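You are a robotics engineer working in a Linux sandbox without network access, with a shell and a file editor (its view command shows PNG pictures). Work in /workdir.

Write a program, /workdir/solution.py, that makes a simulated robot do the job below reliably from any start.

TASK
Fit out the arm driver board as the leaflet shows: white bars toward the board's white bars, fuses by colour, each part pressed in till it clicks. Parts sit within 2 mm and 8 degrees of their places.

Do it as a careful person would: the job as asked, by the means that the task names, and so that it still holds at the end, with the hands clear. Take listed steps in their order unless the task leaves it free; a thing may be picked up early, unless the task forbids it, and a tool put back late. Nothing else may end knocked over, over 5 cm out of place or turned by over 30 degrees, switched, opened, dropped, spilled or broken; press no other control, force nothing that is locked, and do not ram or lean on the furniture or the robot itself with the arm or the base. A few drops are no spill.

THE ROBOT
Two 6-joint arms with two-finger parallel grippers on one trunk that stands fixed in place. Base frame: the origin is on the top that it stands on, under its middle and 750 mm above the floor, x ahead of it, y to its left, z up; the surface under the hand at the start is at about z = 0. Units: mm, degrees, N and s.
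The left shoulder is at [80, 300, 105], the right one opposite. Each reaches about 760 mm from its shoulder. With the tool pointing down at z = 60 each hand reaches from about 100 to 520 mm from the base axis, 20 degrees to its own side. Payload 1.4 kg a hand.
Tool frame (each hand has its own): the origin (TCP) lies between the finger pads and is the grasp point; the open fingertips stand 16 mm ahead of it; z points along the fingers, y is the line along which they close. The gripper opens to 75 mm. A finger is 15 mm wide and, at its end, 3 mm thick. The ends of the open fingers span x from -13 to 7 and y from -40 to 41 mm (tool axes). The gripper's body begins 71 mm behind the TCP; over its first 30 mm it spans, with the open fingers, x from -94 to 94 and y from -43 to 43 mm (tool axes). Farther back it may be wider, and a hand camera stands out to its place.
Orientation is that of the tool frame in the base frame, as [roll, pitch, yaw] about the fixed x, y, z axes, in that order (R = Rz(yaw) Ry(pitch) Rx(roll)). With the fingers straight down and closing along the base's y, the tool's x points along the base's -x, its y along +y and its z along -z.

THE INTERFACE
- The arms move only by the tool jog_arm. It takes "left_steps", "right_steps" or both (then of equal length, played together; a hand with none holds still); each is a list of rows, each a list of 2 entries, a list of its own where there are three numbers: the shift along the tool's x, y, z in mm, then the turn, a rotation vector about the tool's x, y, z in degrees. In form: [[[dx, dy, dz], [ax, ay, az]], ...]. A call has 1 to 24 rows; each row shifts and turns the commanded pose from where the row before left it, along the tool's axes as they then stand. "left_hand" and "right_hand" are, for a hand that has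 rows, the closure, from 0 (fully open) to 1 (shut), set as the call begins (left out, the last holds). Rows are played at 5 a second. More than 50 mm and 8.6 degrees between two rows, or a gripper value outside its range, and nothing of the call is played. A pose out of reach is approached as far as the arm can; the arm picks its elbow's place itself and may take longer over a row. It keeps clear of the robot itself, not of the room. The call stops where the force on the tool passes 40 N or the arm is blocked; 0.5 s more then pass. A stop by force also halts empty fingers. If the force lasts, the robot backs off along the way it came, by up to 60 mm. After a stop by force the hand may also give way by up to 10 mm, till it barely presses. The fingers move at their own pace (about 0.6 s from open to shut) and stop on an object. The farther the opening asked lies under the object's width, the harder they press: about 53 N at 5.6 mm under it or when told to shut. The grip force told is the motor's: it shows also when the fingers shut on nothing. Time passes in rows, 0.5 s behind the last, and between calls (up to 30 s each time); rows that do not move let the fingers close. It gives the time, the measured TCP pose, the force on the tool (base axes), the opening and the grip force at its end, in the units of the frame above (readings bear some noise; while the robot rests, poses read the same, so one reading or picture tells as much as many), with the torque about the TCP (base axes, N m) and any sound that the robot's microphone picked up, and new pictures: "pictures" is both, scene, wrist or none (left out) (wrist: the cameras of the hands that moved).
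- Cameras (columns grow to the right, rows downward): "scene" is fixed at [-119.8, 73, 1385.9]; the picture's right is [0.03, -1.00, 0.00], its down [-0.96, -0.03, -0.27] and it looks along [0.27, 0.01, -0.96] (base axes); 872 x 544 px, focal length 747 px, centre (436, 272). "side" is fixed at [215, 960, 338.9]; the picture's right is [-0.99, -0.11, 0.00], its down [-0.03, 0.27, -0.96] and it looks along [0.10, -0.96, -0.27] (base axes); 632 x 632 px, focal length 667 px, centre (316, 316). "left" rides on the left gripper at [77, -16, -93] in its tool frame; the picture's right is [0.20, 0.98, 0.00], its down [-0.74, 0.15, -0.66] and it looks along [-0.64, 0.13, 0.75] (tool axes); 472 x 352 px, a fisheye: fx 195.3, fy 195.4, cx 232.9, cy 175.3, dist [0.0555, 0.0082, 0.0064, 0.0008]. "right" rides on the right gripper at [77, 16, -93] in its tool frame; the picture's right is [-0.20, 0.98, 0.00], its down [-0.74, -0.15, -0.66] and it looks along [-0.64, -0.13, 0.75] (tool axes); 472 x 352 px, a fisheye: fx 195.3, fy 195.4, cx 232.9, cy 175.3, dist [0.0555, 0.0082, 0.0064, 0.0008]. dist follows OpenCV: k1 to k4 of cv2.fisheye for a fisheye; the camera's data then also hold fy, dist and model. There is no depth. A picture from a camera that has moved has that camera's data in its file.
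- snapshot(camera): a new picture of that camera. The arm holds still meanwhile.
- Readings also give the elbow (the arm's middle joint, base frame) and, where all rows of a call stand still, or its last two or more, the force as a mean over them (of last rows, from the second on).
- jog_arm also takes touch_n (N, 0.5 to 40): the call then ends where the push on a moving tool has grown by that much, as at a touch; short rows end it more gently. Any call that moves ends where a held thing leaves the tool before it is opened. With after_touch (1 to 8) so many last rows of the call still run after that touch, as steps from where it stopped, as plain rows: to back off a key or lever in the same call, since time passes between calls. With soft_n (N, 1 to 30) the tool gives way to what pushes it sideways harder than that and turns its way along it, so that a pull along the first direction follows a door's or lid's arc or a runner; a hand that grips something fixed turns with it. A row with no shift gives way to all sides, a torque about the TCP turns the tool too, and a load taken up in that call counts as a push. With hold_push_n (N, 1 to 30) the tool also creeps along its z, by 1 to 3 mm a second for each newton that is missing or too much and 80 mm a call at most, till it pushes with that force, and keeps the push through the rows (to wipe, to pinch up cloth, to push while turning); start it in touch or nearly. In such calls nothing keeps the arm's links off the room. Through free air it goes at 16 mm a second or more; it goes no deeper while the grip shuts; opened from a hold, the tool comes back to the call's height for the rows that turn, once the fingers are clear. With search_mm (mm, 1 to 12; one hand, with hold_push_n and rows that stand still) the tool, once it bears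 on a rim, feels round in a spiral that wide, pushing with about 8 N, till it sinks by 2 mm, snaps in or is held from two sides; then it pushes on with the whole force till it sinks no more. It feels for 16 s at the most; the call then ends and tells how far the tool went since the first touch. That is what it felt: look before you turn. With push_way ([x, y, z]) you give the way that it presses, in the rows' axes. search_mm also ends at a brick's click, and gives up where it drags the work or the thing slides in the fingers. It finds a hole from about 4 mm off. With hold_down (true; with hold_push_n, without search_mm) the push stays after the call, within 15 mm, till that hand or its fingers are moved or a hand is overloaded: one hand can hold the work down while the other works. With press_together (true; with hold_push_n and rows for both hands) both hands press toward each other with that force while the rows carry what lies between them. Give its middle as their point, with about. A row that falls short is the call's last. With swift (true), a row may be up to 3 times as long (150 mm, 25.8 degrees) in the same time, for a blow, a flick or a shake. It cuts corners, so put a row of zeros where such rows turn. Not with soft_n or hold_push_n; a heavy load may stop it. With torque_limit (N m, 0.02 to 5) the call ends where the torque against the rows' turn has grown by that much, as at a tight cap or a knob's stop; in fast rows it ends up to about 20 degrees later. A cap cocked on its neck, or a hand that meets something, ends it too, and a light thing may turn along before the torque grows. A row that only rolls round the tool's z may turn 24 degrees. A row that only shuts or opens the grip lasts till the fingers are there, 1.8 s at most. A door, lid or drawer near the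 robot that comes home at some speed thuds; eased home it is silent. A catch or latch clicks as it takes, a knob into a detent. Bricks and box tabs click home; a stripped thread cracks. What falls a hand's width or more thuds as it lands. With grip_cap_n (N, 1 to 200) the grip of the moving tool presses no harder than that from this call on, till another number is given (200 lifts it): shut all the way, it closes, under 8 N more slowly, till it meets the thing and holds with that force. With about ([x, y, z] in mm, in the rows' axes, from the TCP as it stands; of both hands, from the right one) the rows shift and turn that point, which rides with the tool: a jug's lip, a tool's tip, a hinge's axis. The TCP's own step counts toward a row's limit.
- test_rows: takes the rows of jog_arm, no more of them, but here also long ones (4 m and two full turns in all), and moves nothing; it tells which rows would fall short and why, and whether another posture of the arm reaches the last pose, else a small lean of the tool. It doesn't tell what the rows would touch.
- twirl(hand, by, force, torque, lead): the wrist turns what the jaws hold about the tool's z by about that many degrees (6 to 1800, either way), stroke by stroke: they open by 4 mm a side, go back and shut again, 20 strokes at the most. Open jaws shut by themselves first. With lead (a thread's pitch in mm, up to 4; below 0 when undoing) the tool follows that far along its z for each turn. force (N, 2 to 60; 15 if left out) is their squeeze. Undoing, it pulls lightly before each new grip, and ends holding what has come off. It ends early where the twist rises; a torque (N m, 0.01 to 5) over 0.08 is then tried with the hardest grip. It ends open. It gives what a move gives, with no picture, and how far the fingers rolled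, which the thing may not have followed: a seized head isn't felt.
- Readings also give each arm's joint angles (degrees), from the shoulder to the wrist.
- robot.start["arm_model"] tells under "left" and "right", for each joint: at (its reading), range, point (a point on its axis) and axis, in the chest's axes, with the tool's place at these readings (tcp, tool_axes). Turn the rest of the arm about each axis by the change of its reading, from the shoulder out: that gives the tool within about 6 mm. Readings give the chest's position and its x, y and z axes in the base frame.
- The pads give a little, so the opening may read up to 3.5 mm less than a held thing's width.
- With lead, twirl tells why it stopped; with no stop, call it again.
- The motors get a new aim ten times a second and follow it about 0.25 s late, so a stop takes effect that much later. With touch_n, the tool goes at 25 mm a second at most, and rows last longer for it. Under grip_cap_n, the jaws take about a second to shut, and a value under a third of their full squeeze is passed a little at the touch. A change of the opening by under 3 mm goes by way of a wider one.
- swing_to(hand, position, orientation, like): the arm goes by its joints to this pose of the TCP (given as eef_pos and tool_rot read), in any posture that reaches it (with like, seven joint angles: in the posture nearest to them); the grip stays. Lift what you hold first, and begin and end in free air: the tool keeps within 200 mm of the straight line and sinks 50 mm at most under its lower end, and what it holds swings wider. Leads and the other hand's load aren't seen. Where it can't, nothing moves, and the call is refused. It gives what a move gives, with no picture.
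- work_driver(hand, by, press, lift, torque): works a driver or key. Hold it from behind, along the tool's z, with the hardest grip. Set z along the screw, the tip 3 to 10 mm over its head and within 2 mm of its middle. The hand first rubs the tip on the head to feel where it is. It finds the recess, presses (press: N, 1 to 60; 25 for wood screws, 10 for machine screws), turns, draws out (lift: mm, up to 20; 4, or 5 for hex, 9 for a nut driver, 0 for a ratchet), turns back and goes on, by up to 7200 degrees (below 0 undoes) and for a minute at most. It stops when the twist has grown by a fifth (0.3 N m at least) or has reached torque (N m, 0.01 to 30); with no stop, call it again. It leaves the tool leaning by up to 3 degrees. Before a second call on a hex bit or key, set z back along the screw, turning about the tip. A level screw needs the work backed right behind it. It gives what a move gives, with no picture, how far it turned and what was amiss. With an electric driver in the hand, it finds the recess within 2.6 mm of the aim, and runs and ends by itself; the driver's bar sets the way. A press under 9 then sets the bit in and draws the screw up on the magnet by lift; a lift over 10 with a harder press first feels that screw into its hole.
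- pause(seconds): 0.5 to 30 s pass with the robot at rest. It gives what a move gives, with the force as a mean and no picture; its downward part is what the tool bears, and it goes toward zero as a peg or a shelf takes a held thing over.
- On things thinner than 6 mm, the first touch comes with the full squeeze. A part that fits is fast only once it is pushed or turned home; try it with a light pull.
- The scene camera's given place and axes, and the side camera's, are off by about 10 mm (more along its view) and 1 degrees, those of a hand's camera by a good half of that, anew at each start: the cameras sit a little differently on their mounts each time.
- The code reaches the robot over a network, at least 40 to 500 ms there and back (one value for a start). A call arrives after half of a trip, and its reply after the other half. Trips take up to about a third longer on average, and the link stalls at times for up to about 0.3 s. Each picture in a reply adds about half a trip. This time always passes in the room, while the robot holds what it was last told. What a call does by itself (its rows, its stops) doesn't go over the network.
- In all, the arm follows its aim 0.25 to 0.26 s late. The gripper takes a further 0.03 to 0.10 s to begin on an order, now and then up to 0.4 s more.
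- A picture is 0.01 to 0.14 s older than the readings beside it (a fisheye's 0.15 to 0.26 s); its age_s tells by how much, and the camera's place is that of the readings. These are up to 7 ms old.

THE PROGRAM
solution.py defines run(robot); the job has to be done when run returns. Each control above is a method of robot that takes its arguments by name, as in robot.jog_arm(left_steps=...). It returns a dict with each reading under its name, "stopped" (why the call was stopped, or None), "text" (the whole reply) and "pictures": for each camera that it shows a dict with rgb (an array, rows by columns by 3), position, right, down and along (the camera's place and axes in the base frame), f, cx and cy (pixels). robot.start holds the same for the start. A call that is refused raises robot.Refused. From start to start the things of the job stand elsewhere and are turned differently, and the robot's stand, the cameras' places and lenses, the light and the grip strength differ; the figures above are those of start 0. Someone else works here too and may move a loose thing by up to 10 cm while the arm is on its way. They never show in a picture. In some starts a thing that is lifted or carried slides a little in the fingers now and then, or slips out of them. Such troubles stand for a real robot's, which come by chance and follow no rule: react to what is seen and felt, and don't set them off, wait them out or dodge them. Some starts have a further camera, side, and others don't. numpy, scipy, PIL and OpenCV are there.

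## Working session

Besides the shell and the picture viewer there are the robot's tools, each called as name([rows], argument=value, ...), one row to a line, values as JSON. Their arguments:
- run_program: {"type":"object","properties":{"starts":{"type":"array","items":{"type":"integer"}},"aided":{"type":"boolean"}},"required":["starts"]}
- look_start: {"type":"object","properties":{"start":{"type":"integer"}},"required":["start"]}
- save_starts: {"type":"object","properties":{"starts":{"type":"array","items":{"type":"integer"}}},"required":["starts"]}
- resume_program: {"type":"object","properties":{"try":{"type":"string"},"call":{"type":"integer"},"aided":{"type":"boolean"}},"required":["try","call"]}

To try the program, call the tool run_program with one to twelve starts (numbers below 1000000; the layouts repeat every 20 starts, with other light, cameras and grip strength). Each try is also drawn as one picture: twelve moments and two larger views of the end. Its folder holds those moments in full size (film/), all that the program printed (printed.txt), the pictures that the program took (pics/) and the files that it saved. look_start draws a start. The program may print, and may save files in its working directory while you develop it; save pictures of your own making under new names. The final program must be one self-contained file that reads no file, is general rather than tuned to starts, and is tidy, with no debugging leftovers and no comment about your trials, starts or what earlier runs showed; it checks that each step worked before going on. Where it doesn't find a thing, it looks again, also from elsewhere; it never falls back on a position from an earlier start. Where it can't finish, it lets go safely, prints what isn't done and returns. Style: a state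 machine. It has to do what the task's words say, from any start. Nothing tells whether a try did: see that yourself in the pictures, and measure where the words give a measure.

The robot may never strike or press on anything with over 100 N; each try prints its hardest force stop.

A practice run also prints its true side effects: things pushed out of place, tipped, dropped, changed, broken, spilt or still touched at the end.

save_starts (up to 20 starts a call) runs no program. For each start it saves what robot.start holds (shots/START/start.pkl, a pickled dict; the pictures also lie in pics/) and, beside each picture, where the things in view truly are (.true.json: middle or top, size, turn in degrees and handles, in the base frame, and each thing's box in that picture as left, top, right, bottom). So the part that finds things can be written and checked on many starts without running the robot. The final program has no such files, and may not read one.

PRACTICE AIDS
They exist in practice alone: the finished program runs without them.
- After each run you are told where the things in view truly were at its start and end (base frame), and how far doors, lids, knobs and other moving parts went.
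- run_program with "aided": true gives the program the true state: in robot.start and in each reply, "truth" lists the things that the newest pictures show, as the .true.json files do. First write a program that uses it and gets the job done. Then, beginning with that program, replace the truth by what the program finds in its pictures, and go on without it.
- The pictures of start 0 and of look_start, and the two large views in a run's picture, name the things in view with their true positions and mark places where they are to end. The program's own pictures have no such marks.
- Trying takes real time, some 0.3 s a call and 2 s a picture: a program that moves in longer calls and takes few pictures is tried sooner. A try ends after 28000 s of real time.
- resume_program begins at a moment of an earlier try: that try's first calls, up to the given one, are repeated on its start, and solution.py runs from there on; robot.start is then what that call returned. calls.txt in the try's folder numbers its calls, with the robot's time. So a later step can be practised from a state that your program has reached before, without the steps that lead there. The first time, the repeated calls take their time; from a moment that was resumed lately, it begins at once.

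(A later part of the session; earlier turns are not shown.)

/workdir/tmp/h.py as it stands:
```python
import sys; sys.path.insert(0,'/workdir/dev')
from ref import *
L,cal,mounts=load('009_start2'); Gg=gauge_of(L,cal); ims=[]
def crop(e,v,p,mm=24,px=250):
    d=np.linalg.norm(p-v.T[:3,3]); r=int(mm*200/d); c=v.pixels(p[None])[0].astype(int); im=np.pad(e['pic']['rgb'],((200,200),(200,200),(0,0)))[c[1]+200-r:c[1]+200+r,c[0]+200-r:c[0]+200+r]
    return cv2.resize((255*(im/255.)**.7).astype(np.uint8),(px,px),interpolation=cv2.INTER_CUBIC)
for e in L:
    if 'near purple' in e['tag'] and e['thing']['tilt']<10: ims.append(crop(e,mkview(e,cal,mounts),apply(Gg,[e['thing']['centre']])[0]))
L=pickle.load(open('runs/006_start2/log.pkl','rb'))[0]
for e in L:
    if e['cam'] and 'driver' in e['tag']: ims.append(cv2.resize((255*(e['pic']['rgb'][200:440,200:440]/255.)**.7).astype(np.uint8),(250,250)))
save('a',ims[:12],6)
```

```bash
cd /workdir; awk '/^\[4[3-9][0-9] |^\[[5-8][0-9][0-9] /{f=1} f' runs/023_start35/dev.txt | cut -c1-150 | grep -v '^     ' | grep -E '^\[|\*\*|plan|grip|!' | grep -n -i -E 'yellow|\*\*|review|inspect' | head -90
```

```text
1:[430 1211s cpu 189 real 2460,274M] post_watcher yellow fuse
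2:[431 1215s cpu 189 real 2472,274M] approach yellow fuse
3:[432 1216s cpu 189 real 2479,274M] align yellow fuse
4:[435 1223s cpu 192 real 2503,281M] press yellow fuse
5:   ** 437 it did not click
6:[438 1233s cpu 194 real 2541,252M] align yellow fuse
7:[441 1239s cpu 196 real 2561,281M] press yellow fuse
9:[443 1245s cpu 196 real 2585,281M] release yellow fuse
10:[446 1250s cpu 197 real 2596,290M] choose yellow fuse
80:   ** 564 it did not click
83:   ** 576 it did not click
89:[586 1638s cpu 253 real 3364,277M] review relay
90:[589 1650s cpu 261 real 3389,277M] inspect relay
91:   ** 593 it is not in its seat
92:[593 1677s cpu 274 real 3439,255M] search yellow fuse
93:[598 1708s cpu 289 real 3495,322M] choose yellow fuse
94:[598 1708s cpu 289 real 3495,322M] locate yellow fuse
95:   ** 601 it is not where it was
96:[601 1737s cpu 306 real 3549,289M] search yellow fuse
97:[606 1766s cpu 315 real 3592,325M] survey yellow fuse
98:[633 1876s cpu 349 real 3761,308M] choose yellow fuse
99:[633 1876s cpu 349 real 3761,308M] locate yellow fuse
100:   ** 636 it is not where it was
101:[636 1911s cpu 361 real 3807,268M] search yellow fuse
102:[641 1935s cpu 372 real 3847,323M] survey yellow fuse
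103:[672 2067s cpu 397 real 4023,307M] choose yellow fuse
104:[672 2067s cpu 397 real 4023,307M] locate yellow fuse
105:   ** 676 it is not where it was
106:[676 2099s cpu 411 real 4071,259M] search yellow fuse
107:[681 2128s cpu 423 real 4116,321M] survey yellow fuse
108:[706 2244s cpu 454 real 4286,309M] choose yellow fuse
109:   ** 706 none is in sight
110:[706 2244s cpu 454 real 4286,309M] survey yellow fuse
111:[732 2357s cpu 476 real 4447,312M] choose yellow fuse
112:   ** 732 none is in sight
113:[732 2357s cpu 476 real 4447,312M] survey yellow fuse
114:[757 2471s cpu 499 real 4610,337M] choose yellow fuse
115:   ** 757 none is in sight
116:[757 2471s cpu 499 real 4610,337M] survey yellow fuse
117:[783 2588s cpu 517 real 4771,333M] choose yellow fuse
118:   ** 783 none is in sight
119:[783 2588s cpu 517 real 4771,333M] survey yellow fuse
120:[811 2707s cpu 540 real 4939,289M] choose yellow fuse
```

```bash
cd /workdir; cat src/d_arm.py
```

```text
# --------------------------------------------------------------- calibration

@dataclass
class Sight:
    """A landmark's pose in a hand camera, with the weight of each direction."""
    side: str
    q: np.ndarray
    way: np.ndarray
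    name: str
    place: int
    seen: np.ndarray
    whiten: np.ndarray


class Calibration:
    """Where the hand cameras truly are, learnt from the sight of things that lie flat on the table.

    An arm's errors are its foot's pose, joint offsets, the camera's mount, play and sag under load.
    """

    SIGMA = np.r_[spread((12, 12, 8), (1.2, 1.2, 2)), DEG * np.array([1, 1.5, 2, 3, 2, 3]), spread(6, 0.6),
                  np.full(6, 0.06 * DEG), DEG * np.array([0.01, 0.06, 0.06, 0.3, 0.3, 0.01])]
    WOBBLE, ROAM, SURPRISE = spread(0.55, 0.18), np.array([300, 300, 1.0]), 55

    def __init__(self, mounts):
        self.mounts = mounts
        self.errors = {side: np.zeros(30) for side in SIDES}
        self.places, self.sights = np.zeros((0, 3)), []

    @staticmethod
    def joint_errors(errors, way, load):
        play = DEG * np.array([0.12, 0.03, 0, 0.11, 0.14, 0.24]) + errors[..., 18:24]
        sag = DEG * np.array([0, 0.05, 0.05, 0.2, 0, 0]) + errors[..., 24:30]
        lean = DEG * np.array([0, 0, 0, 0.14, 0.14, 0])
        return errors[..., 6:12] - play * way + sag * load + lean * np.tanh(load / 0.1)

    @staticmethod
    def foot(side, errors):
        return pose(p=ARM_FOOT[side]) @ exp6(errors[..., :6]) @ inv(pose(p=ARM_FOOT[side]))

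    def camera(self, side, q, way=0.0, errors=None):
        """True pose of a camera at joint readings q, reached by moving each joint the given way."""
        errors = self.errors[side] if errors is None else errors
        flange = forward(side, q + self.joint_errors(errors, way, gravity_load(q)))
        return self.foot(side, errors) @ flange @ self.mounts[side] @ exp6(errors[..., 12:18])

    def readings(self, side, camera, way=0.0):
        """The inverse of camera(), with the margin to the end of the joints' range."""
        errors = self.errors[side]
        flange = inv(self.foot(side, errors)) @ camera @ inv(self.mounts[side] @ exp6(errors[12:18]))
        true, margin = inverse(side, flange)
        q = true - self.joint_errors(errors, way, gravity_load(true))
        return q, np.minimum(margin, inverse(side, forward(side, q))[1])

    def place(self, name):
        """Where a landmark was last seen."""
        sights = [sight for sight in self.sights if sight.name == name]
        return flat_pose(*self.places[sights[-1].place]) if sights else None

    def add(self, view, name, match):
        """Notes that a view shows a landmark as matched."""
        covariance = 4 * np.linalg.inv(match.information + np.diag(spread(50, 20) ** -2)) + np.diag(self.WOBBLE ** 2)
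        places = [sight.place for sight in self.sights if sight.name == name]
        if not places:
            places, self.places = [len(self.places)], np.vstack([self.places, (*match.T[:2, 3], yaw_of(match.T))])
        self.sights.append(Sight(view.side, view.q, view.way, name, places[-1], inv(view.T) @ match.T,
                                 np.linalg.cholesky(np.linalg.inv(covariance)).T))

    def linearise(self):
        """Misfits of all sights and their slopes by all unknowns, both in standard deviations."""
        rest, slopes = np.zeros((len(self.sights), 6)), np.zeros((len(self.sights), 6, 60 + self.places.size))
        nudges = np.vstack([np.zeros(33), np.diag(np.r_[self.SIGMA, self.ROAM]) * 1e-3])[:, None]
        for k, side in enumerate(SIDES):
            rows = [i for i, sight in enumerate(self.sights) if sight.side == side]
            if rows:
                _, q, way, _, place, seen, whiten = map(np.array, zip(*(vars(self.sights[i]).values() for i in rows)))
                cameras = self.camera(side, q, way, self.errors[side] + nudges[..., :30])
                places = flat_pose(*np.moveaxis(self.places[place] + nudges[..., 30:], -1, 0))
                misfits = np.einsum("nij,knj->nik", whiten, log6(inv(places) @ cameras @ seen))
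                for i, index, misfit in zip(rows, place, misfits):
                    columns = np.r_[30 * k + np.arange(30), 60 + 3 * index + np.arange(3)]
                    rest[i], slopes[i][:, columns] = misfit[:, 0], (misfit[:, 1:] - misfit[:, :1]) * 1e3
        return rest, slopes

    def adjust(self):
        """Least squares.  Returns the misfits that are left, their slopes, and the covariance of the unknowns."""
        for _ in range(6):
            rest, slopes = self.linearise()
            flat = slopes.reshape(rest.size, -1)
            covariance = np.linalg.inv(flat.T @ flat + np.eye(flat.shape[1]))
            prior = np.r_[self.errors["left"] / self.SIGMA, self.errors["right"] / self.SIGMA, np.zeros(self.places.size)]
            move = -covariance @ (flat.T @ rest.ravel() + prior)
            for k, side in enumerate(SIDES):
                self.errors[side] = self.errors[side] + move[30 * k:30 * k + 30] * self.SIGMA
            self.places = self.places + move[60:].reshape(-1, 3) * self.ROAM
            if abs(slopes @ move).max() < 1:
                break
        return rest + slopes @ move, slopes, covariance

    def solve(self):
        """Adjusts errors and places to the sights.

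        Where it explains much, a landmark is taken to have been moved between two sights, or a sight to be wrong.
        """
        while self.sights:
            rest, slopes, covariance = self.adjust()
            wrong = [r @ np.linalg.solve(1.001 * np.eye(6) - J @ covariance @ J.T, r) for r, J in zip(rest, slopes)]
            moved = np.zeros(len(self.sights))
            for index in range(len(self.places)):
                own, pull, cross = np.s_[60 + 3 * index:63 + 3 * index], np.zeros(3), np.zeros((3, len(covariance)))
                for i in [i for i, sight in enumerate(self.sights) if sight.place == index][:0:-1]:
                    pull, cross = pull + slopes[i][:, own].T @ rest[i], cross + slopes[i][:, own].T @ slopes[i]
                    moved[i] = pull @ np.linalg.solve(cross[:, own] + np.eye(3) - cross @ covariance @ cross.T, pull)
            if max(moved.max(), max(wrong)) < self.SURPRISE:
                return
            if moved.max() > 0.85 * max(wrong):
                index = self.sights[moved.argmax()].place
                self.places = np.vstack([self.places, self.places[index]])
                for sight in self.sights[moved.argmax():]:
                    if sight.place == index:
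                        sight.place = len(self.places) - 1
            else:
                del self.sights[np.argmax(wrong)]


class Lag:
    """How far each joint comes to rest short of its command, by load and direction; a Kalman filter."""

    NOISE = DEG * np.array([0.11, 0.16, 0.25, 0.2, 0.12, 0.14])

    def __init__(self):
        self.state = DEG * np.array([(0, 0, 0.35, 0, 0, 0), (0, 0, 0.1, 0.13, 0, 0), (-0.45, 0, 0.3, 0.12, 0, 0),
                                     (0.2, 0, 0.35, 0.4, 0, 0), (0, 0, 0.5, 0.6, 0, 0), (0, 0, 0.65, 0, 0, 0)])
        self.covariance = np.tile(np.diag((DEG * np.array([0.3, 0.08, 0.2, 0.06, 0.1, 0.1])) ** 2), (6, 1, 1))

    @staticmethod
    def features(q, way):
        load = gravity_load(q)
        return np.stack([np.ones_like(load), load, way, way * abs(load), way > 0, way < 0], -1)

    def expect(self, q, way):
        return (self.features(q, way) * self.state).sum(-1)

    def idle(self, q):
        """The lag at which a joint is farthest from slipping either way."""
        return (self.expect(q, np.ones(6)) + self.expect(q, -np.ones(6))) / 2

    def learn(self, q, way, lag, slid, travel):
        """Takes in the lag of the joints that were sliding at the end of a free move."""
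        keep = np.exp(-travel / (25 * DEG))
        fade = np.diag([1, 1, 1, 1, keep, keep])
        self.state = self.state @ fade
        self.covariance = fade @ self.covariance @ fade + (np.eye(6) - fade ** 2) * (0.12 * DEG) ** 2
        features = self.features(q, way)
        for j in np.flatnonzero(slid):
            spreads = self.covariance[j] @ features[j]
            gain = spreads / (features[j] @ spreads + self.NOISE[j] ** 2)
            self.state[j] += gain * np.clip(lag[j] - features[j] @ self.state[j], -DEG, DEG)
            self.covariance[j] -= np.outer(gain, spreads)


# -------------------------------------------------------------------- motion

class Stopped(Exception):
    """A move ended early, on a force or a block."""


def ramp(start, end, degrees):
    """Joint angles that lead from start to end in steps of about so many degrees, twelve at the most."""
    return np.linspace(start, end, 2 + min(int(abs(end - start).max() / (degrees * DEG)), 11))[1:]


def read_pose(reply, side):
    R = Rotation.from_euler("xyz", reply[side + "_tool_rot"], degrees=True).as_matrix()
    return pose(R, reply[side + "_eef_pos"])


def given_mount(reply, side):
    picture = reply["pictures"][side]
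    R = Rotation.from_matrix(np.array([picture["right"], picture["down"], picture["along"]]).T).as_matrix()
    return inv(read_pose(reply, side)) @ pose(R, picture["position"])


class Ear:
    """Tells whether a part has clicked home and not popped out again."""

    def __init__(self):
        self.clicked = False

    def listen(self, reply):
        heard = str(reply.get("heard", ""))
        if "snap" in heard or "pop" in heard:
            self.clicked = heard.rfind("snap") > heard.rfind("pop")


class Arm:
    """One arm with its hand.  All poses in and out are true ones, by the calibration."""

    OPEN = 75.0
    STIFFNESS = np.array([80, 80, 80, 10, 10, 10])  # of the joints, in N m for each radian

    def __init__(self, robot, side, calibration, ear):
        self.robot, self.side, self.calibration, self.ear = robot, side, calibration, ear
        self.mount, self.measured = calibration.mounts[side], False
        self.lag, self.way, self.push = Lag(), np.zeros(6), np.zeros(6)
        self.note(robot.start)
        self.command, self.load, self.adrift = self.q, np.zeros((0, 3)), True
        self.note_lens()

    def note_lens(self):
        """Marks which pixels show the table, well clear of the open fingers and of the picture's edge."""
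        view = self.view()
        self.lens = view.hide(*view.fingers, 8)
        self.lens.valid = cv2.erode(self.lens.valid, np.ones((25, 25)), borderType=cv2.BORDER_CONSTANT, borderValue=0)

    def note(self, reply):
        self.reply, self.gap = reply, reply[self.side + "_finger_gap"]
        self.q = inverse(self.side, read_pose(reply, self.side))[0]
        self.ear.listen(reply)

    @property
    def T(self):
        return self.tool(self.q, self.way)

    def tool(self, q, way=0.0):
        return self.calibration.camera(self.side, q, way) @ inv(self.mount)

    def joints(self, T, way=0.0):
        return self.calibration.readings(self.side, T @ self.mount, way)

    def resync(self):
        """Gives the arm an absolute command, as the last one is unknown at the start and after a stop.

        Where the robot finds no way to do that, the arm stays adrift till the next time.
        """
        command = self.q + self.lag.idle(self.q)
        T = forward(self.side, command)
        try:
            self.note(self.robot.swing_to(hand=self.side, position=T[:3, 3].tolist(),
                                          orientation=Rotation.from_matrix(T[:3, :3]).as_euler("xyz", True).tolist()))
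        except self.robot.Refused:
            return
        self.command, self.push, self.adrift = command, np.zeros(6), bool(self.reply["stopped"])

    def send(self, commands, gap=None, pictures="none", **options):
        """Plays commanded joint angles as rows of jog_arm."""
        waypoints = [self.command]
        for command in np.clip(commands, JOINT_RANGE[:, 0] + 0.4 * DEG, JOINT_RANGE[:, 1] - 0.4 * DEG):
            waypoints += list(self.arc(waypoints[-1], command, 48, 8.3))
        poses = forward(self.side, np.array(waypoints))
        rows = [[step[:3].tolist(), (step[3:] / DEG).tolist()] for step in log6(inv(poses[:-1]) @ poses[1:])]
        if gap is not None:
            options[self.side + "_hand"] = float(np.clip(1 - gap / self.OPEN, 0, 1))
        for first in range(0, len(rows), 24):
            self.note(self.robot.jog_arm(**{self.side + "_steps": rows[first:first + 24]}, **options,
                                         pictures=pictures if first + 24 >= len(rows) else "none"))
            if self.reply["stopped"] or "out of reach" in self.reply["text"]:
                self.command, self.push, self.adrift = self.q, np.zeros(6), True
                raise Stopped(self.reply["stopped"] or "out of reach")
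        self.command = waypoints[-1]

    def follow(self, path, free=True, still=1, lead=0.0, **options):
        """Moves through joint readings, leading each joint by its lag.  Returns a View if one is asked for."""
        start, turned, pushes = self.q, self.q.copy(), []
        for q in path:
            moving = abs(q - turned) > np.where(np.sign(q - turned) == self.push, 0, 0.06 * DEG)
            self.push = np.where(moving, np.sign(q - turned), self.push)
            turned = np.where(moving, q, turned)
            pushes.append(self.push)
        commands = list(path + lead + self.lag.expect(np.array(path), np.array(pushes)))
        self.send(commands + commands[-1:] * still, **options)
        trail = np.vstack([start, path[:-1]]) if len(path) > 1 else start[None]
        slid = ((self.q - trail) * self.push).max(0) > 0.25 * DEG
        self.way = np.where(slid, self.push, np.clip(self.way + (self.q - start) / (0.15 * DEG), -1, 1))
        if free and not self.adrift:
            self.lag.learn(self.q, self.push, self.command - self.q, slid, abs(self.q - start).max())
        return self.view() if "pictures" in options else None

    def arc(self, start, end, mm=42, degrees=7):
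        """Joint angles on the straight way from start to end, no more than a row apart."""
        count = 1
        while True:
            path = np.linspace(start, end, count + 1)
            poses = forward(self.side, path)
            distance, angle = gap_between(poses[:-1], poses[1:])
            excess = max(distance.max() / mm, angle.max() / (degrees * DEG))
            if excess <= 1:
                return path[1:]
            count = int(count * excess) + 1

    def slide(self, T, step=15.0, **options):
        """Moves the tool along a straight line."""
        start = self.T
        distance, angle = gap_between(start, T)
        count = int(max(distance / step, angle / (6 * DEG))) + 1
        poses = blend(start, T, np.arange(1, count + 1) / count)
        way = np.sign(self.joints(T)[0] - self.joints(start)[0])
        return self.follow(self.joints(poses, way)[0], **options)

    def miss(self, T, point):
        """The turns of shoulder and wrist that would bring a point of the tool to its place and yaw at T."""
        now, joints = self.T, np.eye(6)[[1, 3, 4, 5]]

        def offset(other):
            return np.concatenate([apply(other, [point])[..., 0, :] - apply(now, [point])[0], log6(other @ inv(now))[..., 5:]], -1)

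        return np.linalg.solve(offset(self.tool(self.q + 1e-3 * joints, self.way)).T * 1e3, offset(T)) @ joints

    def trim(self, T, point, mm):
        """Sets the wrist so that the shoulder alone will bring the point to its place.

        The joints stick and slip by chance, so each backs off and comes again till it rests near enough.
        """
        for attempt in range(8):
            turns = self.miss(T, point)
            off = abs(turns) > (np.inf, np.inf, np.inf, mm / 240, mm / 170, 0.8 * DEG) * np.array(1 + 0.15 * attempt)
            dprint("      trim", (turns * (0, 0, 0, 240, 170, 57))[3:]) #DEV
            if not off.any():
                break
            goal, way = self.q + turns, np.where(turns < 0, -1, 1) * off
            back = np.minimum(goal * way - 0.6 * DEG, self.q * way) * way + self.lag.expect(goal, -way)
            commands = [back, back] + [goal + self.lag.expect(goal, way)] * 2
            self.send([np.where(off, command, self.command) for command in commands])
            self.way, self.push = np.where(off, way, self.way), np.where(off, way, self.push)
            self.lag.learn(self.q, way, self.command - self.q, off, 0)

    def give(self, q, point, force):
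        """How far each joint gives way when a point of the tool presses with a force."""
        places = apply(self.tool(q + 1e-3 * np.vstack([np.zeros(6), np.eye(6)]), self.way), [point])[:, 0]
        return (places[1:] - places[0]) @ force / self.STIFFNESS

    def lower(self, angle, point=(0, 0, TIP), force=np.zeros(3), **options):
        """Turns the shoulder alone, which takes the tool along a line that is known exactly, and then presses.

        The other joints idle meanwhile.  For the force they are led by their give, so that the point does not skid.
        """
        q, self.push = self.q + SHOULDER * angle, SHOULDER * (1 if np.any(force) else np.sign(angle))
        rest = self.q + self.lag.idle(self.q)
        goal = q + np.where(self.push, self.lag.expect(q, self.push), self.lag.idle(q))
        commands = [*ramp(self.command, rest, 1.5), *ramp(rest, goal, 1), goal]
        if np.any(force):
            loaded = goal + self.give(q, point, force)
            commands += [*ramp(goal, loaded, 0.7), *[loaded] * (1 + int(np.linalg.norm(force) / 6))]
        self.send(commands, **options)
        self.way = np.where(self.push, self.push, self.way)
        return self.view() if "pictures" in options else None

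    def press_on(self, point, force):
        """Adds to the force with which the tool presses."""
        loaded = self.command + self.give(self.q, point, force)
        self.send([*ramp(self.command, loaded, 0.7), *[loaded] * 5])

    def lever(self, T):
        """How far the fingertips at T are from the shoulder's axis."""
        x, y, z = (apply(T, [(0, 0, TIP)])[..., 0, :] - ARM_FOOT[self.side]).T
        return np.hypot(np.hypot(x, y) - 20, z - 105)

    def over(self, T, rise):
        """The joint readings from which the shoulder alone has some mm left to bring the tool to T."""
        return self.joints(T)[0] - np.multiply.outer(rise / self.lever(T), SHOULDER)

    def halt_over(self, T, rise, **options):
        return self.slide(self.tool(self.over(T, rise)), 12, **options)

    def settle(self, T, point, mm, newtons=0.0):
        """From a halt over T, brings a point of the tool to within some mm of its place, and there presses down."""
        self.trim(T, point, mm)
        for _ in range(3):
            self.lower(self.miss(T, point)[1], point, np.array([0, 0, -newtons]))
            if abs(self.miss(T, point)[1]) * self.lever(T) < 1.2 or newtons:
                break

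    def stay(self, rows=1, **options):
        self.send([self.command] * rows, **options)
        return self.view() if "pictures" in options else None

    def view(self):
        """The picture of the last reply, with the gripper's body masked out."""
        view = View(self.reply["pictures"][self.side], self.calibration.camera(self.side, self.q, self.way))
        view.side, view.q, view.way, view.gap = self.side, self.q, self.way, self.gap
        view.fingers, view.sure = (Model(finger_solids(self.gap)), self.T), self.measured
        return view.hide(palm_model(self.gap), self.T, 3)

    def find_fingers(self, views):
        """Measures the camera's mount from the open fingers, which alone stay sharp in the mean of many views."""
        mean = View(dict(self.reply["pictures"][self.side], rgb=255 * np.mean([v.image for v in views], 0)), self.mount)
        fingers = Model(finger_solids(views[0].gap))
        mean.valid[int(mean.pixels(np.array([(6.0, y, -40.0) for y in (-55, 55)]))[:, 1].min()):] = 0
        patch = Patch(mean, fingers.points, 40, 2)
        light = patch.image.sum(-1)
        dark = np.clip(0.55 - light / np.percentile(light[patch.valid > 0.9], 60), -0.3, 0.3) * patch.valid

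        def overlap(T):
            near, label = patch.near.copy(), patch.label.copy()
            patch.cast(fingers, T, near, label, 1)
            return dark.ravel()[patch.cell[label > 0]].sum()

        best = np.eye(4)
        for step in (8, 5, 3, 2, 1):
            best = max((best @ shift(*way) for way in itertools.product((-step, 0, step), repeat=3)), key=overlap)
        self.mount = inv(fit([mean], fingers, best, spread(4, 0.1), ((2, 5), (1, 10))).T) @ self.mount
        self.measured = True
```

```bash
cd /workdir; awk '/^\[443 /{f=1} /^\[447 |^\[450 /{f=0} /^\[586 /{f=1} /^\[598 /{f=0} f' runs/023_start35/dev.txt | cut -c1-150 | head -80; ls runs/023_start35/m | awk '$0>="587" && $0<"594"'
```

```text
[443 1245s cpu 196 real 2585,281M] release yellow fuse
   445 pinned d[-1.1  -0.27 -0.93 -0.    0.4   0.53] ag 0.62 ex 7158 sup 0.58 merit 15782
   446 pinned d[ 1.78 -0.7  -0.79  0.25 -0.13  0.06] ag 0.72 ex 9310 sup 0.61 merit 17546
   446 seated d[-0.25 -0.44 -0.22 -0.86 -1.24 -0.49] ag 0.64 ex 216 sup 0.53 merit 332
      reverse merit 332
[446 1250s cpu 197 real 2596,290M] choose yellow fuse
[446 1250s cpu 197 real 2596,290M] locate plug
   measure plug [ 86.72 -24.53  14.14] sup 0.75 merit 1563 col 0.32 tilt 1 rivals 0
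[586 1638s cpu 253 real 3364,276M] choose relay
[586 1638s cpu 253 real 3364,277M] review relay
   589 pinned d[ 1.03  0.5  -0.32 -0.09  0.03 -0.09] ag 0.74 ex 11526 sup 0.64 merit 23393
   589 pinned d[-0.57 -0.31  0.76 -0.17 -0.26  0.3 ] ag 0.71 ex 13523 sup 0.59 merit 24389
   589 seated d[ 0.71  0.09 -2.23  0.73 -1.21 -1.16] ag 0.69 ex 819 sup 0.61 merit 1547
      reverse merit -826
   589 seated d[ 0.15 -0.12  0.02 -0.73 -0.62 -0.05] ag 0.85 ex 1752 sup 0.68 merit 2878
      reverse merit -609
   589 seated d[ 0.31 -0.03 -0.56  0.32 -0.41  0.56] ag 0.78 ex 894 sup 0.74 merit 1712
      reverse merit 131
   589 seated d[ 0.35 -0.1   0.19 -1.28 -0.95 -0.9 ] ag 0.79 ex 878 sup 0.69 merit 1568
      reverse merit 110
   589 seated d[ 0.36  0.24  0.25 -1.23 -0.3  -1.18] ag 0.83 ex 876 sup 0.74 merit 1626
      reverse merit 133
   589 seated d[ 0.03  0.04 -1.17 -1.29 -0.13  0.58] ag 0.82 ex 809 sup 0.82 merit 1685
      reverse merit 281
   589 seated d[-0.02  0.08 -0.51  0.63 -0.86 -0.03] ag 0.57 ex 223 sup 0.70 merit 435
      reverse merit 435
   589 seated d[-0.28  0.04 -0.84  0.5   0.14 -0.09] ag 0.31 ex 248 sup 0.46 merit 308
      reverse merit 308
   589 seated d[-0.36  0.09  0.    0.16  0.53  0.31] ag 0.58 ex 241 sup 0.30 merit 222
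      reverse merit 222
   589 seated d[-0.47 -0.21  0.89 -0.81  0.6   1.35] ag 0.81 ex 649 sup 0.45 merit 785
      reverse merit 468
   589 seated d[-0.27 -0.39  1.26 -1.46 -0.34  2.09] ag 0.83 ex 651 sup 0.56 merit 939
      reverse merit 544
   589 seated d[-0.72  0.02  0.84  0.34  0.6  -0.09] ag 0.81 ex 886 sup 0.61 merit 1394
      reverse merit 678
   589 seated d[ 0.11  0.06 -0.48 -0.84  0.69 -0.46] ag 0.75 ex 678 sup 0.66 merit 1199
      reverse merit 312
[589 1650s cpu 261 real 3389,277M] inspect relay
   591 pinned d[ 0.89 -1.28 -1.26 -0.43 -0.3   0.28] ag 0.66 ex 9462 sup 0.56 merit 17888
   591 pinned d[-0.2   0.79 -0.52  0.3   0.02  0.17] ag 0.64 ex 9480 sup 0.56 merit 18041
   591 seated d[-0.61 -0.47  0.59 -1.33  0.08  0.17] ag 0.66 ex 289 sup 0.28 merit 258
      reverse merit 258
   593 pinned d[-0.13  0.15  0.17 -0.16 -0.08 -0.13] ag 0.67 ex 10598 sup 0.55 merit 19139
   593 pinned d[ 0.6  -0.58 -0.72 -0.52 -0.19  0.02] ag 0.57 ex 6634 sup 0.47 merit 11465
   593 seated d[-0.27 -0.57 -0.27 -1.89  0.04  0.25] ag 0.56 ex 218 sup 0.28 merit 187
      reverse merit 187
   ** 593 it is not in its seat
[593 1677s cpu 274 real 3439,255M] search yellow fuse
     yellow fuse [257.52  13.47  29.01] 7
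589_pinned.png
589_seated.png
591_pinned.png
591_seated.png
593_pinned.png
593_seated.png
```

```bash
cd /workdir; cat tmp/crop.py; sed -n 1,370p src/b_vision.py
```

```text
import sys; sys.path.insert(0,'dev')
from h import *
# crops of fits: run tag-number list, with wire frame
def crop(r,n,T,kind,size=300,wire=True,pad=float(os.environ.get("PAD",1.5))):
    v=r.view(n); c=v.pixels(apply(T,kind.corners)); m=(c.min(0)+c.max(0))/2; s=np.ptp(c,axis=0).max()*pad/2
    k=size/(2*s); A=np.array([[k,0,-k*(m[0]-s)],[0,k,-k*(m[1]-s)]])
    im=cv2.warpAffine((np.clip(v.image,0,1)**.7*255).astype(np.uint8),A,(size,size),flags=cv2.INTER_CUBIC)[...,::-1].copy()
    if wire:
        for cs in kind.model.solids:
            p=v.pixels(apply(T,cs))*k+A[:,2]
            for i in range(len(cs)):
                for j in range(i):
                    if len(cs)==8 and (abs(cs[i]-cs[j])>1e-6).sum()==1: cv2.line(im,tuple((p[i]*16).astype(int)),tuple((p[j]*16).astype(int)),(255,255,0),1,cv2.LINE_AA,4)
    cv2.putText(im,str(n),(2,12),0,.45,(0,255,255)); return im
def sheet(ims,cols):
    ims=list(ims)+[ims[0]*0]*(-len(ims)%cols)
    cv2.imwrite('/workdir/tmp/s.png',np.vstack([np.hstack(ims[i:i+cols]) for i in range(0,len(ims),cols)]))
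if __name__=='__main__':
    r=Run(sys.argv[1]); ims=[]
    for n in map(int,sys.argv[2].split(',')):
        f=[f for f in r.F if f[0]==n and f[1] in('held','hover','offered','seated')][0]
        ims+=[crop(r,n,f[3],KINDS[f[2]],wire=w) for w in (0,1)]
    sheet(ims,4)

# ----------------------------------------------------------- render and match

def box(material, x, y, z):
    return material, np.array(list(itertools.product(x, y, z)), float)


def block(material, x, y, length, width, z0, z1):
    return box(material, (x - length / 2, x + length / 2), (y - width / 2, y + width / 2), (z0, z1))


def disc(material, x, y, radius, z0, z1):
    angles = (np.arange(8) + 0.5) * np.pi / 4
    return material, np.array([(x + radius * np.cos(a), y + radius * np.sin(a), z) for a in angles for z in (z0, z1)])


def hull_planes(corners):
    planes = ConvexHull(corners).equations
    return planes[np.unique(planes.round(4) + 0.0, axis=0, return_index=True)[1]]


class Model:
    """Convex solids.  Faces of one material that look the same way form a region of one colour."""

    def __init__(self, solids):
        self.regions, self.spans, self.starts = [], [], []
        planes, ids, points = [], [], []
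        for material, corners in solids:
            faces, size = hull_planes(corners), np.ptp(corners, axis=0)
            self.spans.append((len(planes), len(planes) + len(faces)))
            for face in faces:
                axis = int(np.abs(face[:3]).argmax())
                region = (material, axis, 1 if face[axis] > 0 else -1)
                if size.min() < 0.35:
                    region = (material, int(size.argmin()), 1)
                if region not in self.regions:
                    self.regions.append(region)
                planes.append(face)
                ids.append(self.regions.index(region))
            if size.max() > 45:  # long edges bend in a fisheye picture
                i, j = np.triu_indices(len(corners), 1)
                corners = np.vstack([corners] + [corners[i] * t + corners[j] * (1 - t) for t in (0.2, 0.4, 0.6, 0.8)])
            self.starts.append(sum(map(len, points)))
            points.append(corners)
        self.planes, self.ids, self.points = np.array(planes), np.array(ids), np.vstack(points)
        self.solids = [corners for _, corners in solids]
        self.paint = np.array([PAINT[name.split(":")[0]] for name, _, _ in self.regions]) / 255
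        self.rough, self.mirror = (np.array([name.endswith(finish) for name, _, _ in self.regions])
                                   for finish in (":rough", ":mirror"))
        self.facing = np.array([sign * np.eye(3)[axis] for _, axis, sign in self.regions])

    def colours(self, T):
        """The colour to expect of each region under light from above."""
        return self.paint * (0.72 + 0.28 * self.facing @ T[2, :3])[:, None]


class View:
    """A fisheye picture and the pose of its camera."""

    BLUR = 0.85

    def __init__(self, picture, T):
        self.image, self.T, self.scenery = picture["rgb"].astype(np.float32) / 255, T, []
        self.focal = np.array([picture["f"], picture["fy"]])
        self.centre = np.array([picture["cx"], picture["cy"]])
        self.angles = np.linspace(0, 2.2, 600)
        self.radii = self.angles * np.polyval(list(picture["dist"][::-1]) + [1], self.angles ** 2)
        height, width = self.image.shape[:2]
        self.size = np.array([width, height])
        u, v = np.meshgrid(np.arange(width), np.arange(height))
        self.valid = (np.hypot(u - width / 2, v - height / 2) < width / 2 - 8).astype(np.float32)
        pixels = self.image[::4, ::4]
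        bare = (np.ptp(pixels, axis=-1) < 0.16 * pixels.max(-1)) & (pixels.min(-1) > 0.2)
        bare &= np.tensordot(T[2, :3], self.rays(u[::4, ::4], v[::4, ::4]), 1) < -0.3
        if bare.sum() > 300:
            self.image *= 0.65 / np.median(pixels[bare])

    def project(self, points):
        """Pixels of points given in the camera's frame."""
        r = np.hypot(points[..., 0], points[..., 1]) + 1e-9
        radius = np.interp(np.arctan2(r, points[..., 2]), self.angles, self.radii)
        return points[..., :2] * (radius / r)[..., None] * self.focal + self.centre

    def pixels(self, points):
        """Pixels of points given in the world."""
        return self.project((points - self.T[:3, 3]) @ self.T[:3, :3])

    def rays(self, u, v):
        x, y = (u - self.centre[0]) / self.focal[0], (v - self.centre[1]) / self.focal[1]
        r = np.hypot(x, y) + 1e-9
        angle = np.interp(r, self.radii, self.angles)
        return np.stack([x * np.sin(angle) / r, y * np.sin(angle) / r, np.cos(angle)])

    def sample(self, points, image=None):
        """Colours at a grid of world points, and where they are valid."""
        at = self.pixels(points).astype(np.float32)
        source = self.image if image is None else image
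        return cv2.remap(source, at, None, cv2.INTER_LINEAR), cv2.remap(self.valid, at, None, cv2.INTER_LINEAR) > 0.99

    def hide(self, model, T, margin):
        """A copy of the view in which a model, grown by some pixels, is masked out."""
        mask = np.zeros(self.valid.shape, np.uint8)
        for corners in np.split(self.pixels(apply(T, model.points)), model.starts[1:]):
            cv2.fillConvexPoly(mask, cv2.convexHull(corners.round().astype(np.int32)), 1)
        view = copy.copy(self)
        view.valid = self.valid * (1 - cv2.dilate(mask, np.ones((2 * margin + 1,) * 2, np.uint8)))
        return view

    def share_seen(self, points):
        return self.sample(points[None])[1].mean()


TONE_AXES = np.array([(1 / 3, 1 / 3, 1 / 3), (0.707, -0.707, 0), (0.408, 0.408, -0.816)], np.float32).T


def tone(colours):
    """Brightness and two axes of hue, all logarithmic."""
    return np.log(np.maximum(colours, 0) + 0.06).astype(np.float32) @ TONE_AXES


def smooth(image, sigma):
    size = 2 * int(2.6 * sigma + 0.5) + 1
    return cv2.GaussianBlur(image, (size, size), sigma, borderType=cv2.BORDER_REPLICATE).reshape(image.shape)


def fill(image, known):
    """Spreads the known pixels into the rest."""
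    weight = known.astype(np.float32)[..., None] + 1e-9
    both = np.concatenate([image * weight, weight], -1)
    total = both + both.mean((0, 1)) * 1e-5
    for k, sigma in enumerate((1.2, 3, 8)):
        total += smooth(both, sigma) * 0.03 ** (k + 1)
    return total[..., :3] / total[..., 3:]


class Patch:
    """The part of a view around some world points, in cells of `step` pixels with 2 x 2 rays each."""

    FINE = 2

    def __init__(self, view, points, margin, step=1):
        at = view.pixels(points)
        low = np.clip(at.min(0) - margin, 0, view.size - 4 * step).astype(int)
        high = np.clip(at.max(0) + margin, low + 4 * step, view.size).astype(int)
        self.view, self.step, self.low = view, step, low
        self.width, self.height = width, height = (high - low) // step
        cut = np.s_[low[1]:low[1] + height * step, low[0]:low[0] + width * step]
        self.image = cv2.resize(view.image[cut], (width, height), interpolation=cv2.INTER_AREA)
        self.valid = cv2.resize(view.valid[cut], (width, height), interpolation=cv2.INTER_AREA)
        self.blur = view.BLUR / step
        if step > 1:
            self.image, self.blur = smooth(self.image, 0.7), np.hypot(self.blur, 0.7)
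        j, i = np.meshgrid(np.arange(width * self.FINE), np.arange(height * self.FINE))
        self.cell = i // self.FINE * width + j // self.FINE
        u = low[0] - 0.5 + (j + (i * 0.382 + 0.2) % 1) * step / self.FINE
        v = low[1] - 0.5 + (i + (j * 0.382 + 0.7) % 1) * step / self.FINE
        self.rays = view.rays(u, v).astype(np.float32)
        self.set_scenery(())

    def set_scenery(self, scenery):
        """Renders the (model, pose) pairs that stay put while another model is matched."""
        self.near, self.label = np.zeros(self.cell.shape, np.float32), np.zeros(self.cell.shape, np.int32)
        self.colours = np.zeros((1, 3))
        for model, T in scenery:
            self.cast(model, T, self.near, self.label, len(self.colours))
            self.colours = np.vstack([self.colours, model.colours(T)])

    def backdrops(self, scenery):
        """The scenery in its paint, several times and a little shifted; white where there is none."""
        self.set_scenery(scenery)
        self.colours[0] = 1
        image = self.colours.astype(np.float32)[self.label[::self.FINE, ::self.FINE]]
        return [np.roll(image, way, (0, 1)) for way in ((0, 0), (-2, -1), (1, -2), (2, 1), (-1, 2))]

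    def cast(self, model, T, near, label, first):
        """Draws region numbers from `first` on into label, and inverse distances into near."""
        T = inv(self.view.T) @ T
        normals = model.planes[:, :3] @ T[:3, :3].T
        offsets = normals @ T[:3, 3] - model.planes[:, 3]
        scaled = (normals / np.where(abs(offsets) < 1e-6, 1e-6, offsets)[:, None]).astype(np.float32)
        at = (self.view.project(apply(T, model.points)) - self.low + 0.5) * self.FINE / self.step
        lows = np.clip(np.minimum.reduceat(at, model.starts) - 2, 0, near.shape[::-1]).astype(int).tolist()
        highs = np.clip(np.maximum.reduceat(at, model.starts) + 3, 0, near.shape[::-1]).astype(int).tolist()
        for (a, b), (x0, y0), (x1, y1) in zip(model.spans, lows, highs):
            if x1 <= x0 or y1 <= y0:
                continue
            front = offsets[a:b] < 0
            if not front.any():
                continue
            rays = self.rays[:, y0:y1, x0:x1].reshape(3, -1)
            entries = scaled[a:b][front] @ rays
            entry = entries.min(0)
            hit = np.flatnonzero((entry > near[y0:y1, x0:x1].ravel()) & (entry > (scaled[a:b][~front] @ rays).max(0)))
            y, x = np.divmod(hit, x1 - x0)
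            near[y + y0, x + x0] = entry[hit]
            label[y + y0, x + x0] = first + model.ids[a:b][front][entries[:, hit].argmin(0)]


class Match:
    """How well a model at pose T explains a patch, with the colours of its regions left free."""

    def __init__(self, patch, model, T, stiffness=1.0):
        self.patch, self.model, self.T = patch, model, T
        self.noise, self.band = (0.06, 3) if patch.step == 1 else (0.1, 5)
        self.near, label = patch.near.copy(), patch.label.copy()
        patch.cast(model, T, self.near, label, len(patch.colours))
        expected = np.vstack([patch.colours, model.colours(T)])
        present = np.bincount(label.ravel(), minlength=len(expected)) > 0
        present[0] = True
        self.used = np.flatnonzero(present)
        self.label = (np.cumsum(present) - 1)[label]
        self.own = self.used >= len(patch.colours)
        self.regions, count = self.used[self.own] - len(patch.colours), len(self.used)
        shares = np.bincount((patch.cell * count + self.label).ravel(), minlength=patch.valid.size * count)
        shares = smooth(shares.astype(np.float32).reshape(patch.height, patch.width, -1) / patch.FINE ** 2, patch.blur)
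        self.cover = shares[..., self.own].sum(-1)
        self.area = (self.cover * patch.valid).sum()
        bare = (shares[..., 0] > 0.97) & (patch.valid > 0.9)
        if patch.step == 1 or not bare.any():
            self.ground = fill(patch.image, bare)
        else:
            self.ground = np.broadcast_to(np.median(patch.image[bare], 0), patch.image.shape)
        self.shares, seen = shares, (patch.image - shares[..., :1] * self.ground).reshape(-1, 3)
        self.valid = patch.valid * (1 - 0.9 * shares[..., self.own] @ model.rough[self.regions])
        shares, valid = shares[..., 1:].reshape(len(seen), -1), self.valid.ravel()
        self.expected, weight = expected[self.used[1:]], valid
        for _ in range(2):
            weighted = shares * weight[:, None]
            self.colours = np.linalg.solve(weighted.T @ shares + stiffness * np.eye(count - 1),
                                           weighted.T @ seen + stiffness * self.expected).astype(np.float32)
            rest = seen - shares @ self.colours
            weight = valid / (1 + (rest ** 2).sum(1) / (3 * self.noise) ** 2)
        self.areas, self.rest = valid @ shares, rest.reshape(patch.image.shape)
        self.trust = weight.reshape(patch.height, patch.width, 1)
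        self.detail = self.high_pass(self.rest)
        error = (self.detail ** 2).sum(-1).ravel() / self.noise ** 2
        self.weight, self.cost = valid / (1 + error), valid @ np.log1p(error)

    def high_pass(self, image):
        """Takes out slow changes of light, such as shadows and sheen."""
        return image - smooth(image * self.trust, self.band) / (smooth(self.trust, self.band) + 1e-4)

    def edges(self, *images):
        """A weight that is high along the model's edges, and the fine detail of the images."""
        valid = self.patch.valid[..., None]
        lines = smooth(np.abs(np.gradient(self.shares[..., self.own], axis=(0, 1))).sum((0, 3)), 1)
        details = [(image - smooth(image * valid, 2) / (smooth(valid, 2) + 1e-4)) * valid for image in images]
        return np.minimum(lines / 0.3, 1) * self.valid ** 2, *details

    def painted(self, colours):
        return self.shares[..., 1:] @ colours.astype(np.float32) + self.shares[..., :1] * self.ground

    def agreement(self):
        """How well the picture's edges correlate with those of the model in its paint."""
        weight, drawn, seen = self.edges(self.painted(self.expected), self.patch.image)
        both, first, second = ((weight * (a * b).sum(-1)).sum() for a, b in ((drawn, seen), (drawn, drawn), (seen, seen)))
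        return both / np.sqrt(first * second + 1e-9)

    def lengths(self):
        """Lengths in mm along the model's edges, by contrast.

        They are: what the picture has, what the model leaves over of that, what the model has in its paint,
        and how much of that the picture has in the same hues.
        """
        colours, mirrors = self.expected.copy(), np.flatnonzero(self.own[1:])[self.model.mirror[self.regions]]
        colours[mirrors] = self.colours[mirrors]
        tones = (tone(image) * np.float32((1, 2.5, 2.5)) for image in (self.painted(colours), self.patch.image))
        weight, whole, left, *hues = self.edges(self.patch.image, self.rest.astype(np.float32), *tones)
        drawn, seen = (detail / np.sqrt((detail ** 2).sum(-1, keepdims=True) + 0.11 ** 2) for detail in hues)
        strengths = [np.log1p((detail ** 2).sum(-1) / 0.04 ** 2) for detail in (whole, left)]
        view = self.patch.view
        scale = np.linalg.norm(view.T[:3, 3] - self.T[:3, 3]) / view.focal[0]
        return [scale * (weight * each).sum() for each in (*strengths, (drawn ** 2).sum(-1), (drawn * seen).sum(-1))]

    def slopes(self):
        """Change of the picture with a step of the pose in the model's own frame."""
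        patch = self.patch
        T = inv(patch.view.T) @ self.T
        label, near, cell, width = self.label.ravel(), self.near.ravel(), patch.cell.ravel(), self.label.shape[1]
        table, ground = np.vstack([(0, 0, 0), self.colours]).astype(np.float32), self.ground.reshape(-1, 3)
        slopes = np.zeros(patch.valid.size * 18)
        for axis, stride in enumerate((1, width)):
            a = np.flatnonzero(label[:-stride] != label[stride:])
            a = a[a % width < width - 1]
            front = np.where(near[a] > near[a + stride], a, a + stride)
            a, front = a[self.own[label[front]]], front[self.own[label[front]]]
            b = a + stride
            points = (patch.rays.reshape(3, -1)[:, front] / near[front]).T.astype(float)
            at = patch.view.project(points + 0.01 * np.vstack([(0, 0, 0), T[:3, :3].T])[:, None])[..., axis]
            flow = (at[1:] - at[0]).T * 100 / (patch.step * patch.FINE)
            flow = np.hstack([flow, np.cross(apply(inv(T), points), flow)])
            before, after = (np.where(label[i, None] == 0, ground[cell[i]], table[label[i]]) for i in (a, b))
            change = ((before - after)[:, :, None] * flow[:, None, :]).ravel() / 2
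            for i in (a, b):
                slopes += np.bincount((cell[i][:, None] * 18 + np.arange(18)).ravel(), change, slopes.size)
        slopes = slopes.astype(np.float32).reshape(patch.height, patch.width, 18)
        return self.high_pass(smooth(slopes, patch.blur)).reshape(-1, 6)

    def normal_equations(self):
        slopes = self.slopes()
        weighted = slopes * np.repeat(self.weight, 3)[:, None] / self.noise ** 2
        return (weighted.T @ slopes).astype(float), (weighted.T @ self.detail.ravel()).astype(float)


@dataclass
class Fit:
    T: np.ndarray
    information: np.ndarray
    matches: list

    @property
    def agreement(self):
        return np.average([match.agreement() for match in self.matches],
                          weights=[np.sqrt(match.area) + 1e-6 for match in self.matches])

    @cached_property
    def lengths(self):
        return np.mean([match.lengths() for match in self.matches], 0)

    @property
    def explained(self):
        """How much of the pictures' edges the model accounts for, in whatever colours."""
        return self.lengths[0] - self.lengths[1]

    @property
    def share(self):
        return self.explained / (self.lengths[0] + 1e-6)

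    @property
    def support(self):
        """The share of the model's edges that the pictures have in the right hues."""
        return self.lengths[3] / (self.lengths[2] + 1e-6)

    @property
    def hidden(self):
        """Whether too little of the model is in sight to judge by."""
        return self.lengths[2] < 100

    @property
    def merit(self):
        """Tells the right one from other poses of the same model."""
        return self.explained + 3 * self.lengths[3] - self.lengths[2]


def fit(views, model, T, sigma, levels=((2, 5), (1, 5)), scenery=(), stiffness=1.0, wobble=0.0):
    """Moves a model from T until it matches the views, coarse to fine.

    Sigma tells how far it may be from T, in its own axes; the cameras may be off by about `wobble` mm, all or each.
    """
    start, prior = T, np.diag(1 / sigma ** 2) if sigma.ndim == 1 else np.linalg.inv(sigma)
    play = np.array([np.diag(spread(mm, 0.3 * mm) ** 2) for mm in np.broadcast_to(wobble, len(views))])
    offsets = np.zeros((len(views), 6))
    for step, rounds in levels:
        patches = [Patch(view, apply(T, model.points), 7 * step, step) for view in views]
        for patch in patches:
            patch.set_scenery([*scenery, *patch.view.scenery])
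        for _ in range(rounds):
            matches = [Match(patch, model, T @ exp6(offset), stiffness) for patch, offset in zip(patches, offsets)]
            normals, pulls = map(np.array, zip(*(match.normal_equations() for match in matches)))
            yields = np.linalg.inv(np.eye(6) + normals @ play)
            pulls = 1.3 * pulls + np.einsum("nij,nj->ni", normals, offsets)
            information = (yields @ normals).sum(0)
            move = np.linalg.solve(information + prior,
                                   np.einsum("nij,nj->i", yields, pulls) + prior @ log6(inv(T) @ start))
            T, before = T @ exp6(move), offsets
            offsets = np.einsum("nij,nj->ni", play @ yields, pulls - normals @ move)
            change = move + offsets - before
            if np.einsum("ni,nij,nj", change, normals, change) < 0.5 * len(views):
                break
    return Fit(T, information, matches)
```

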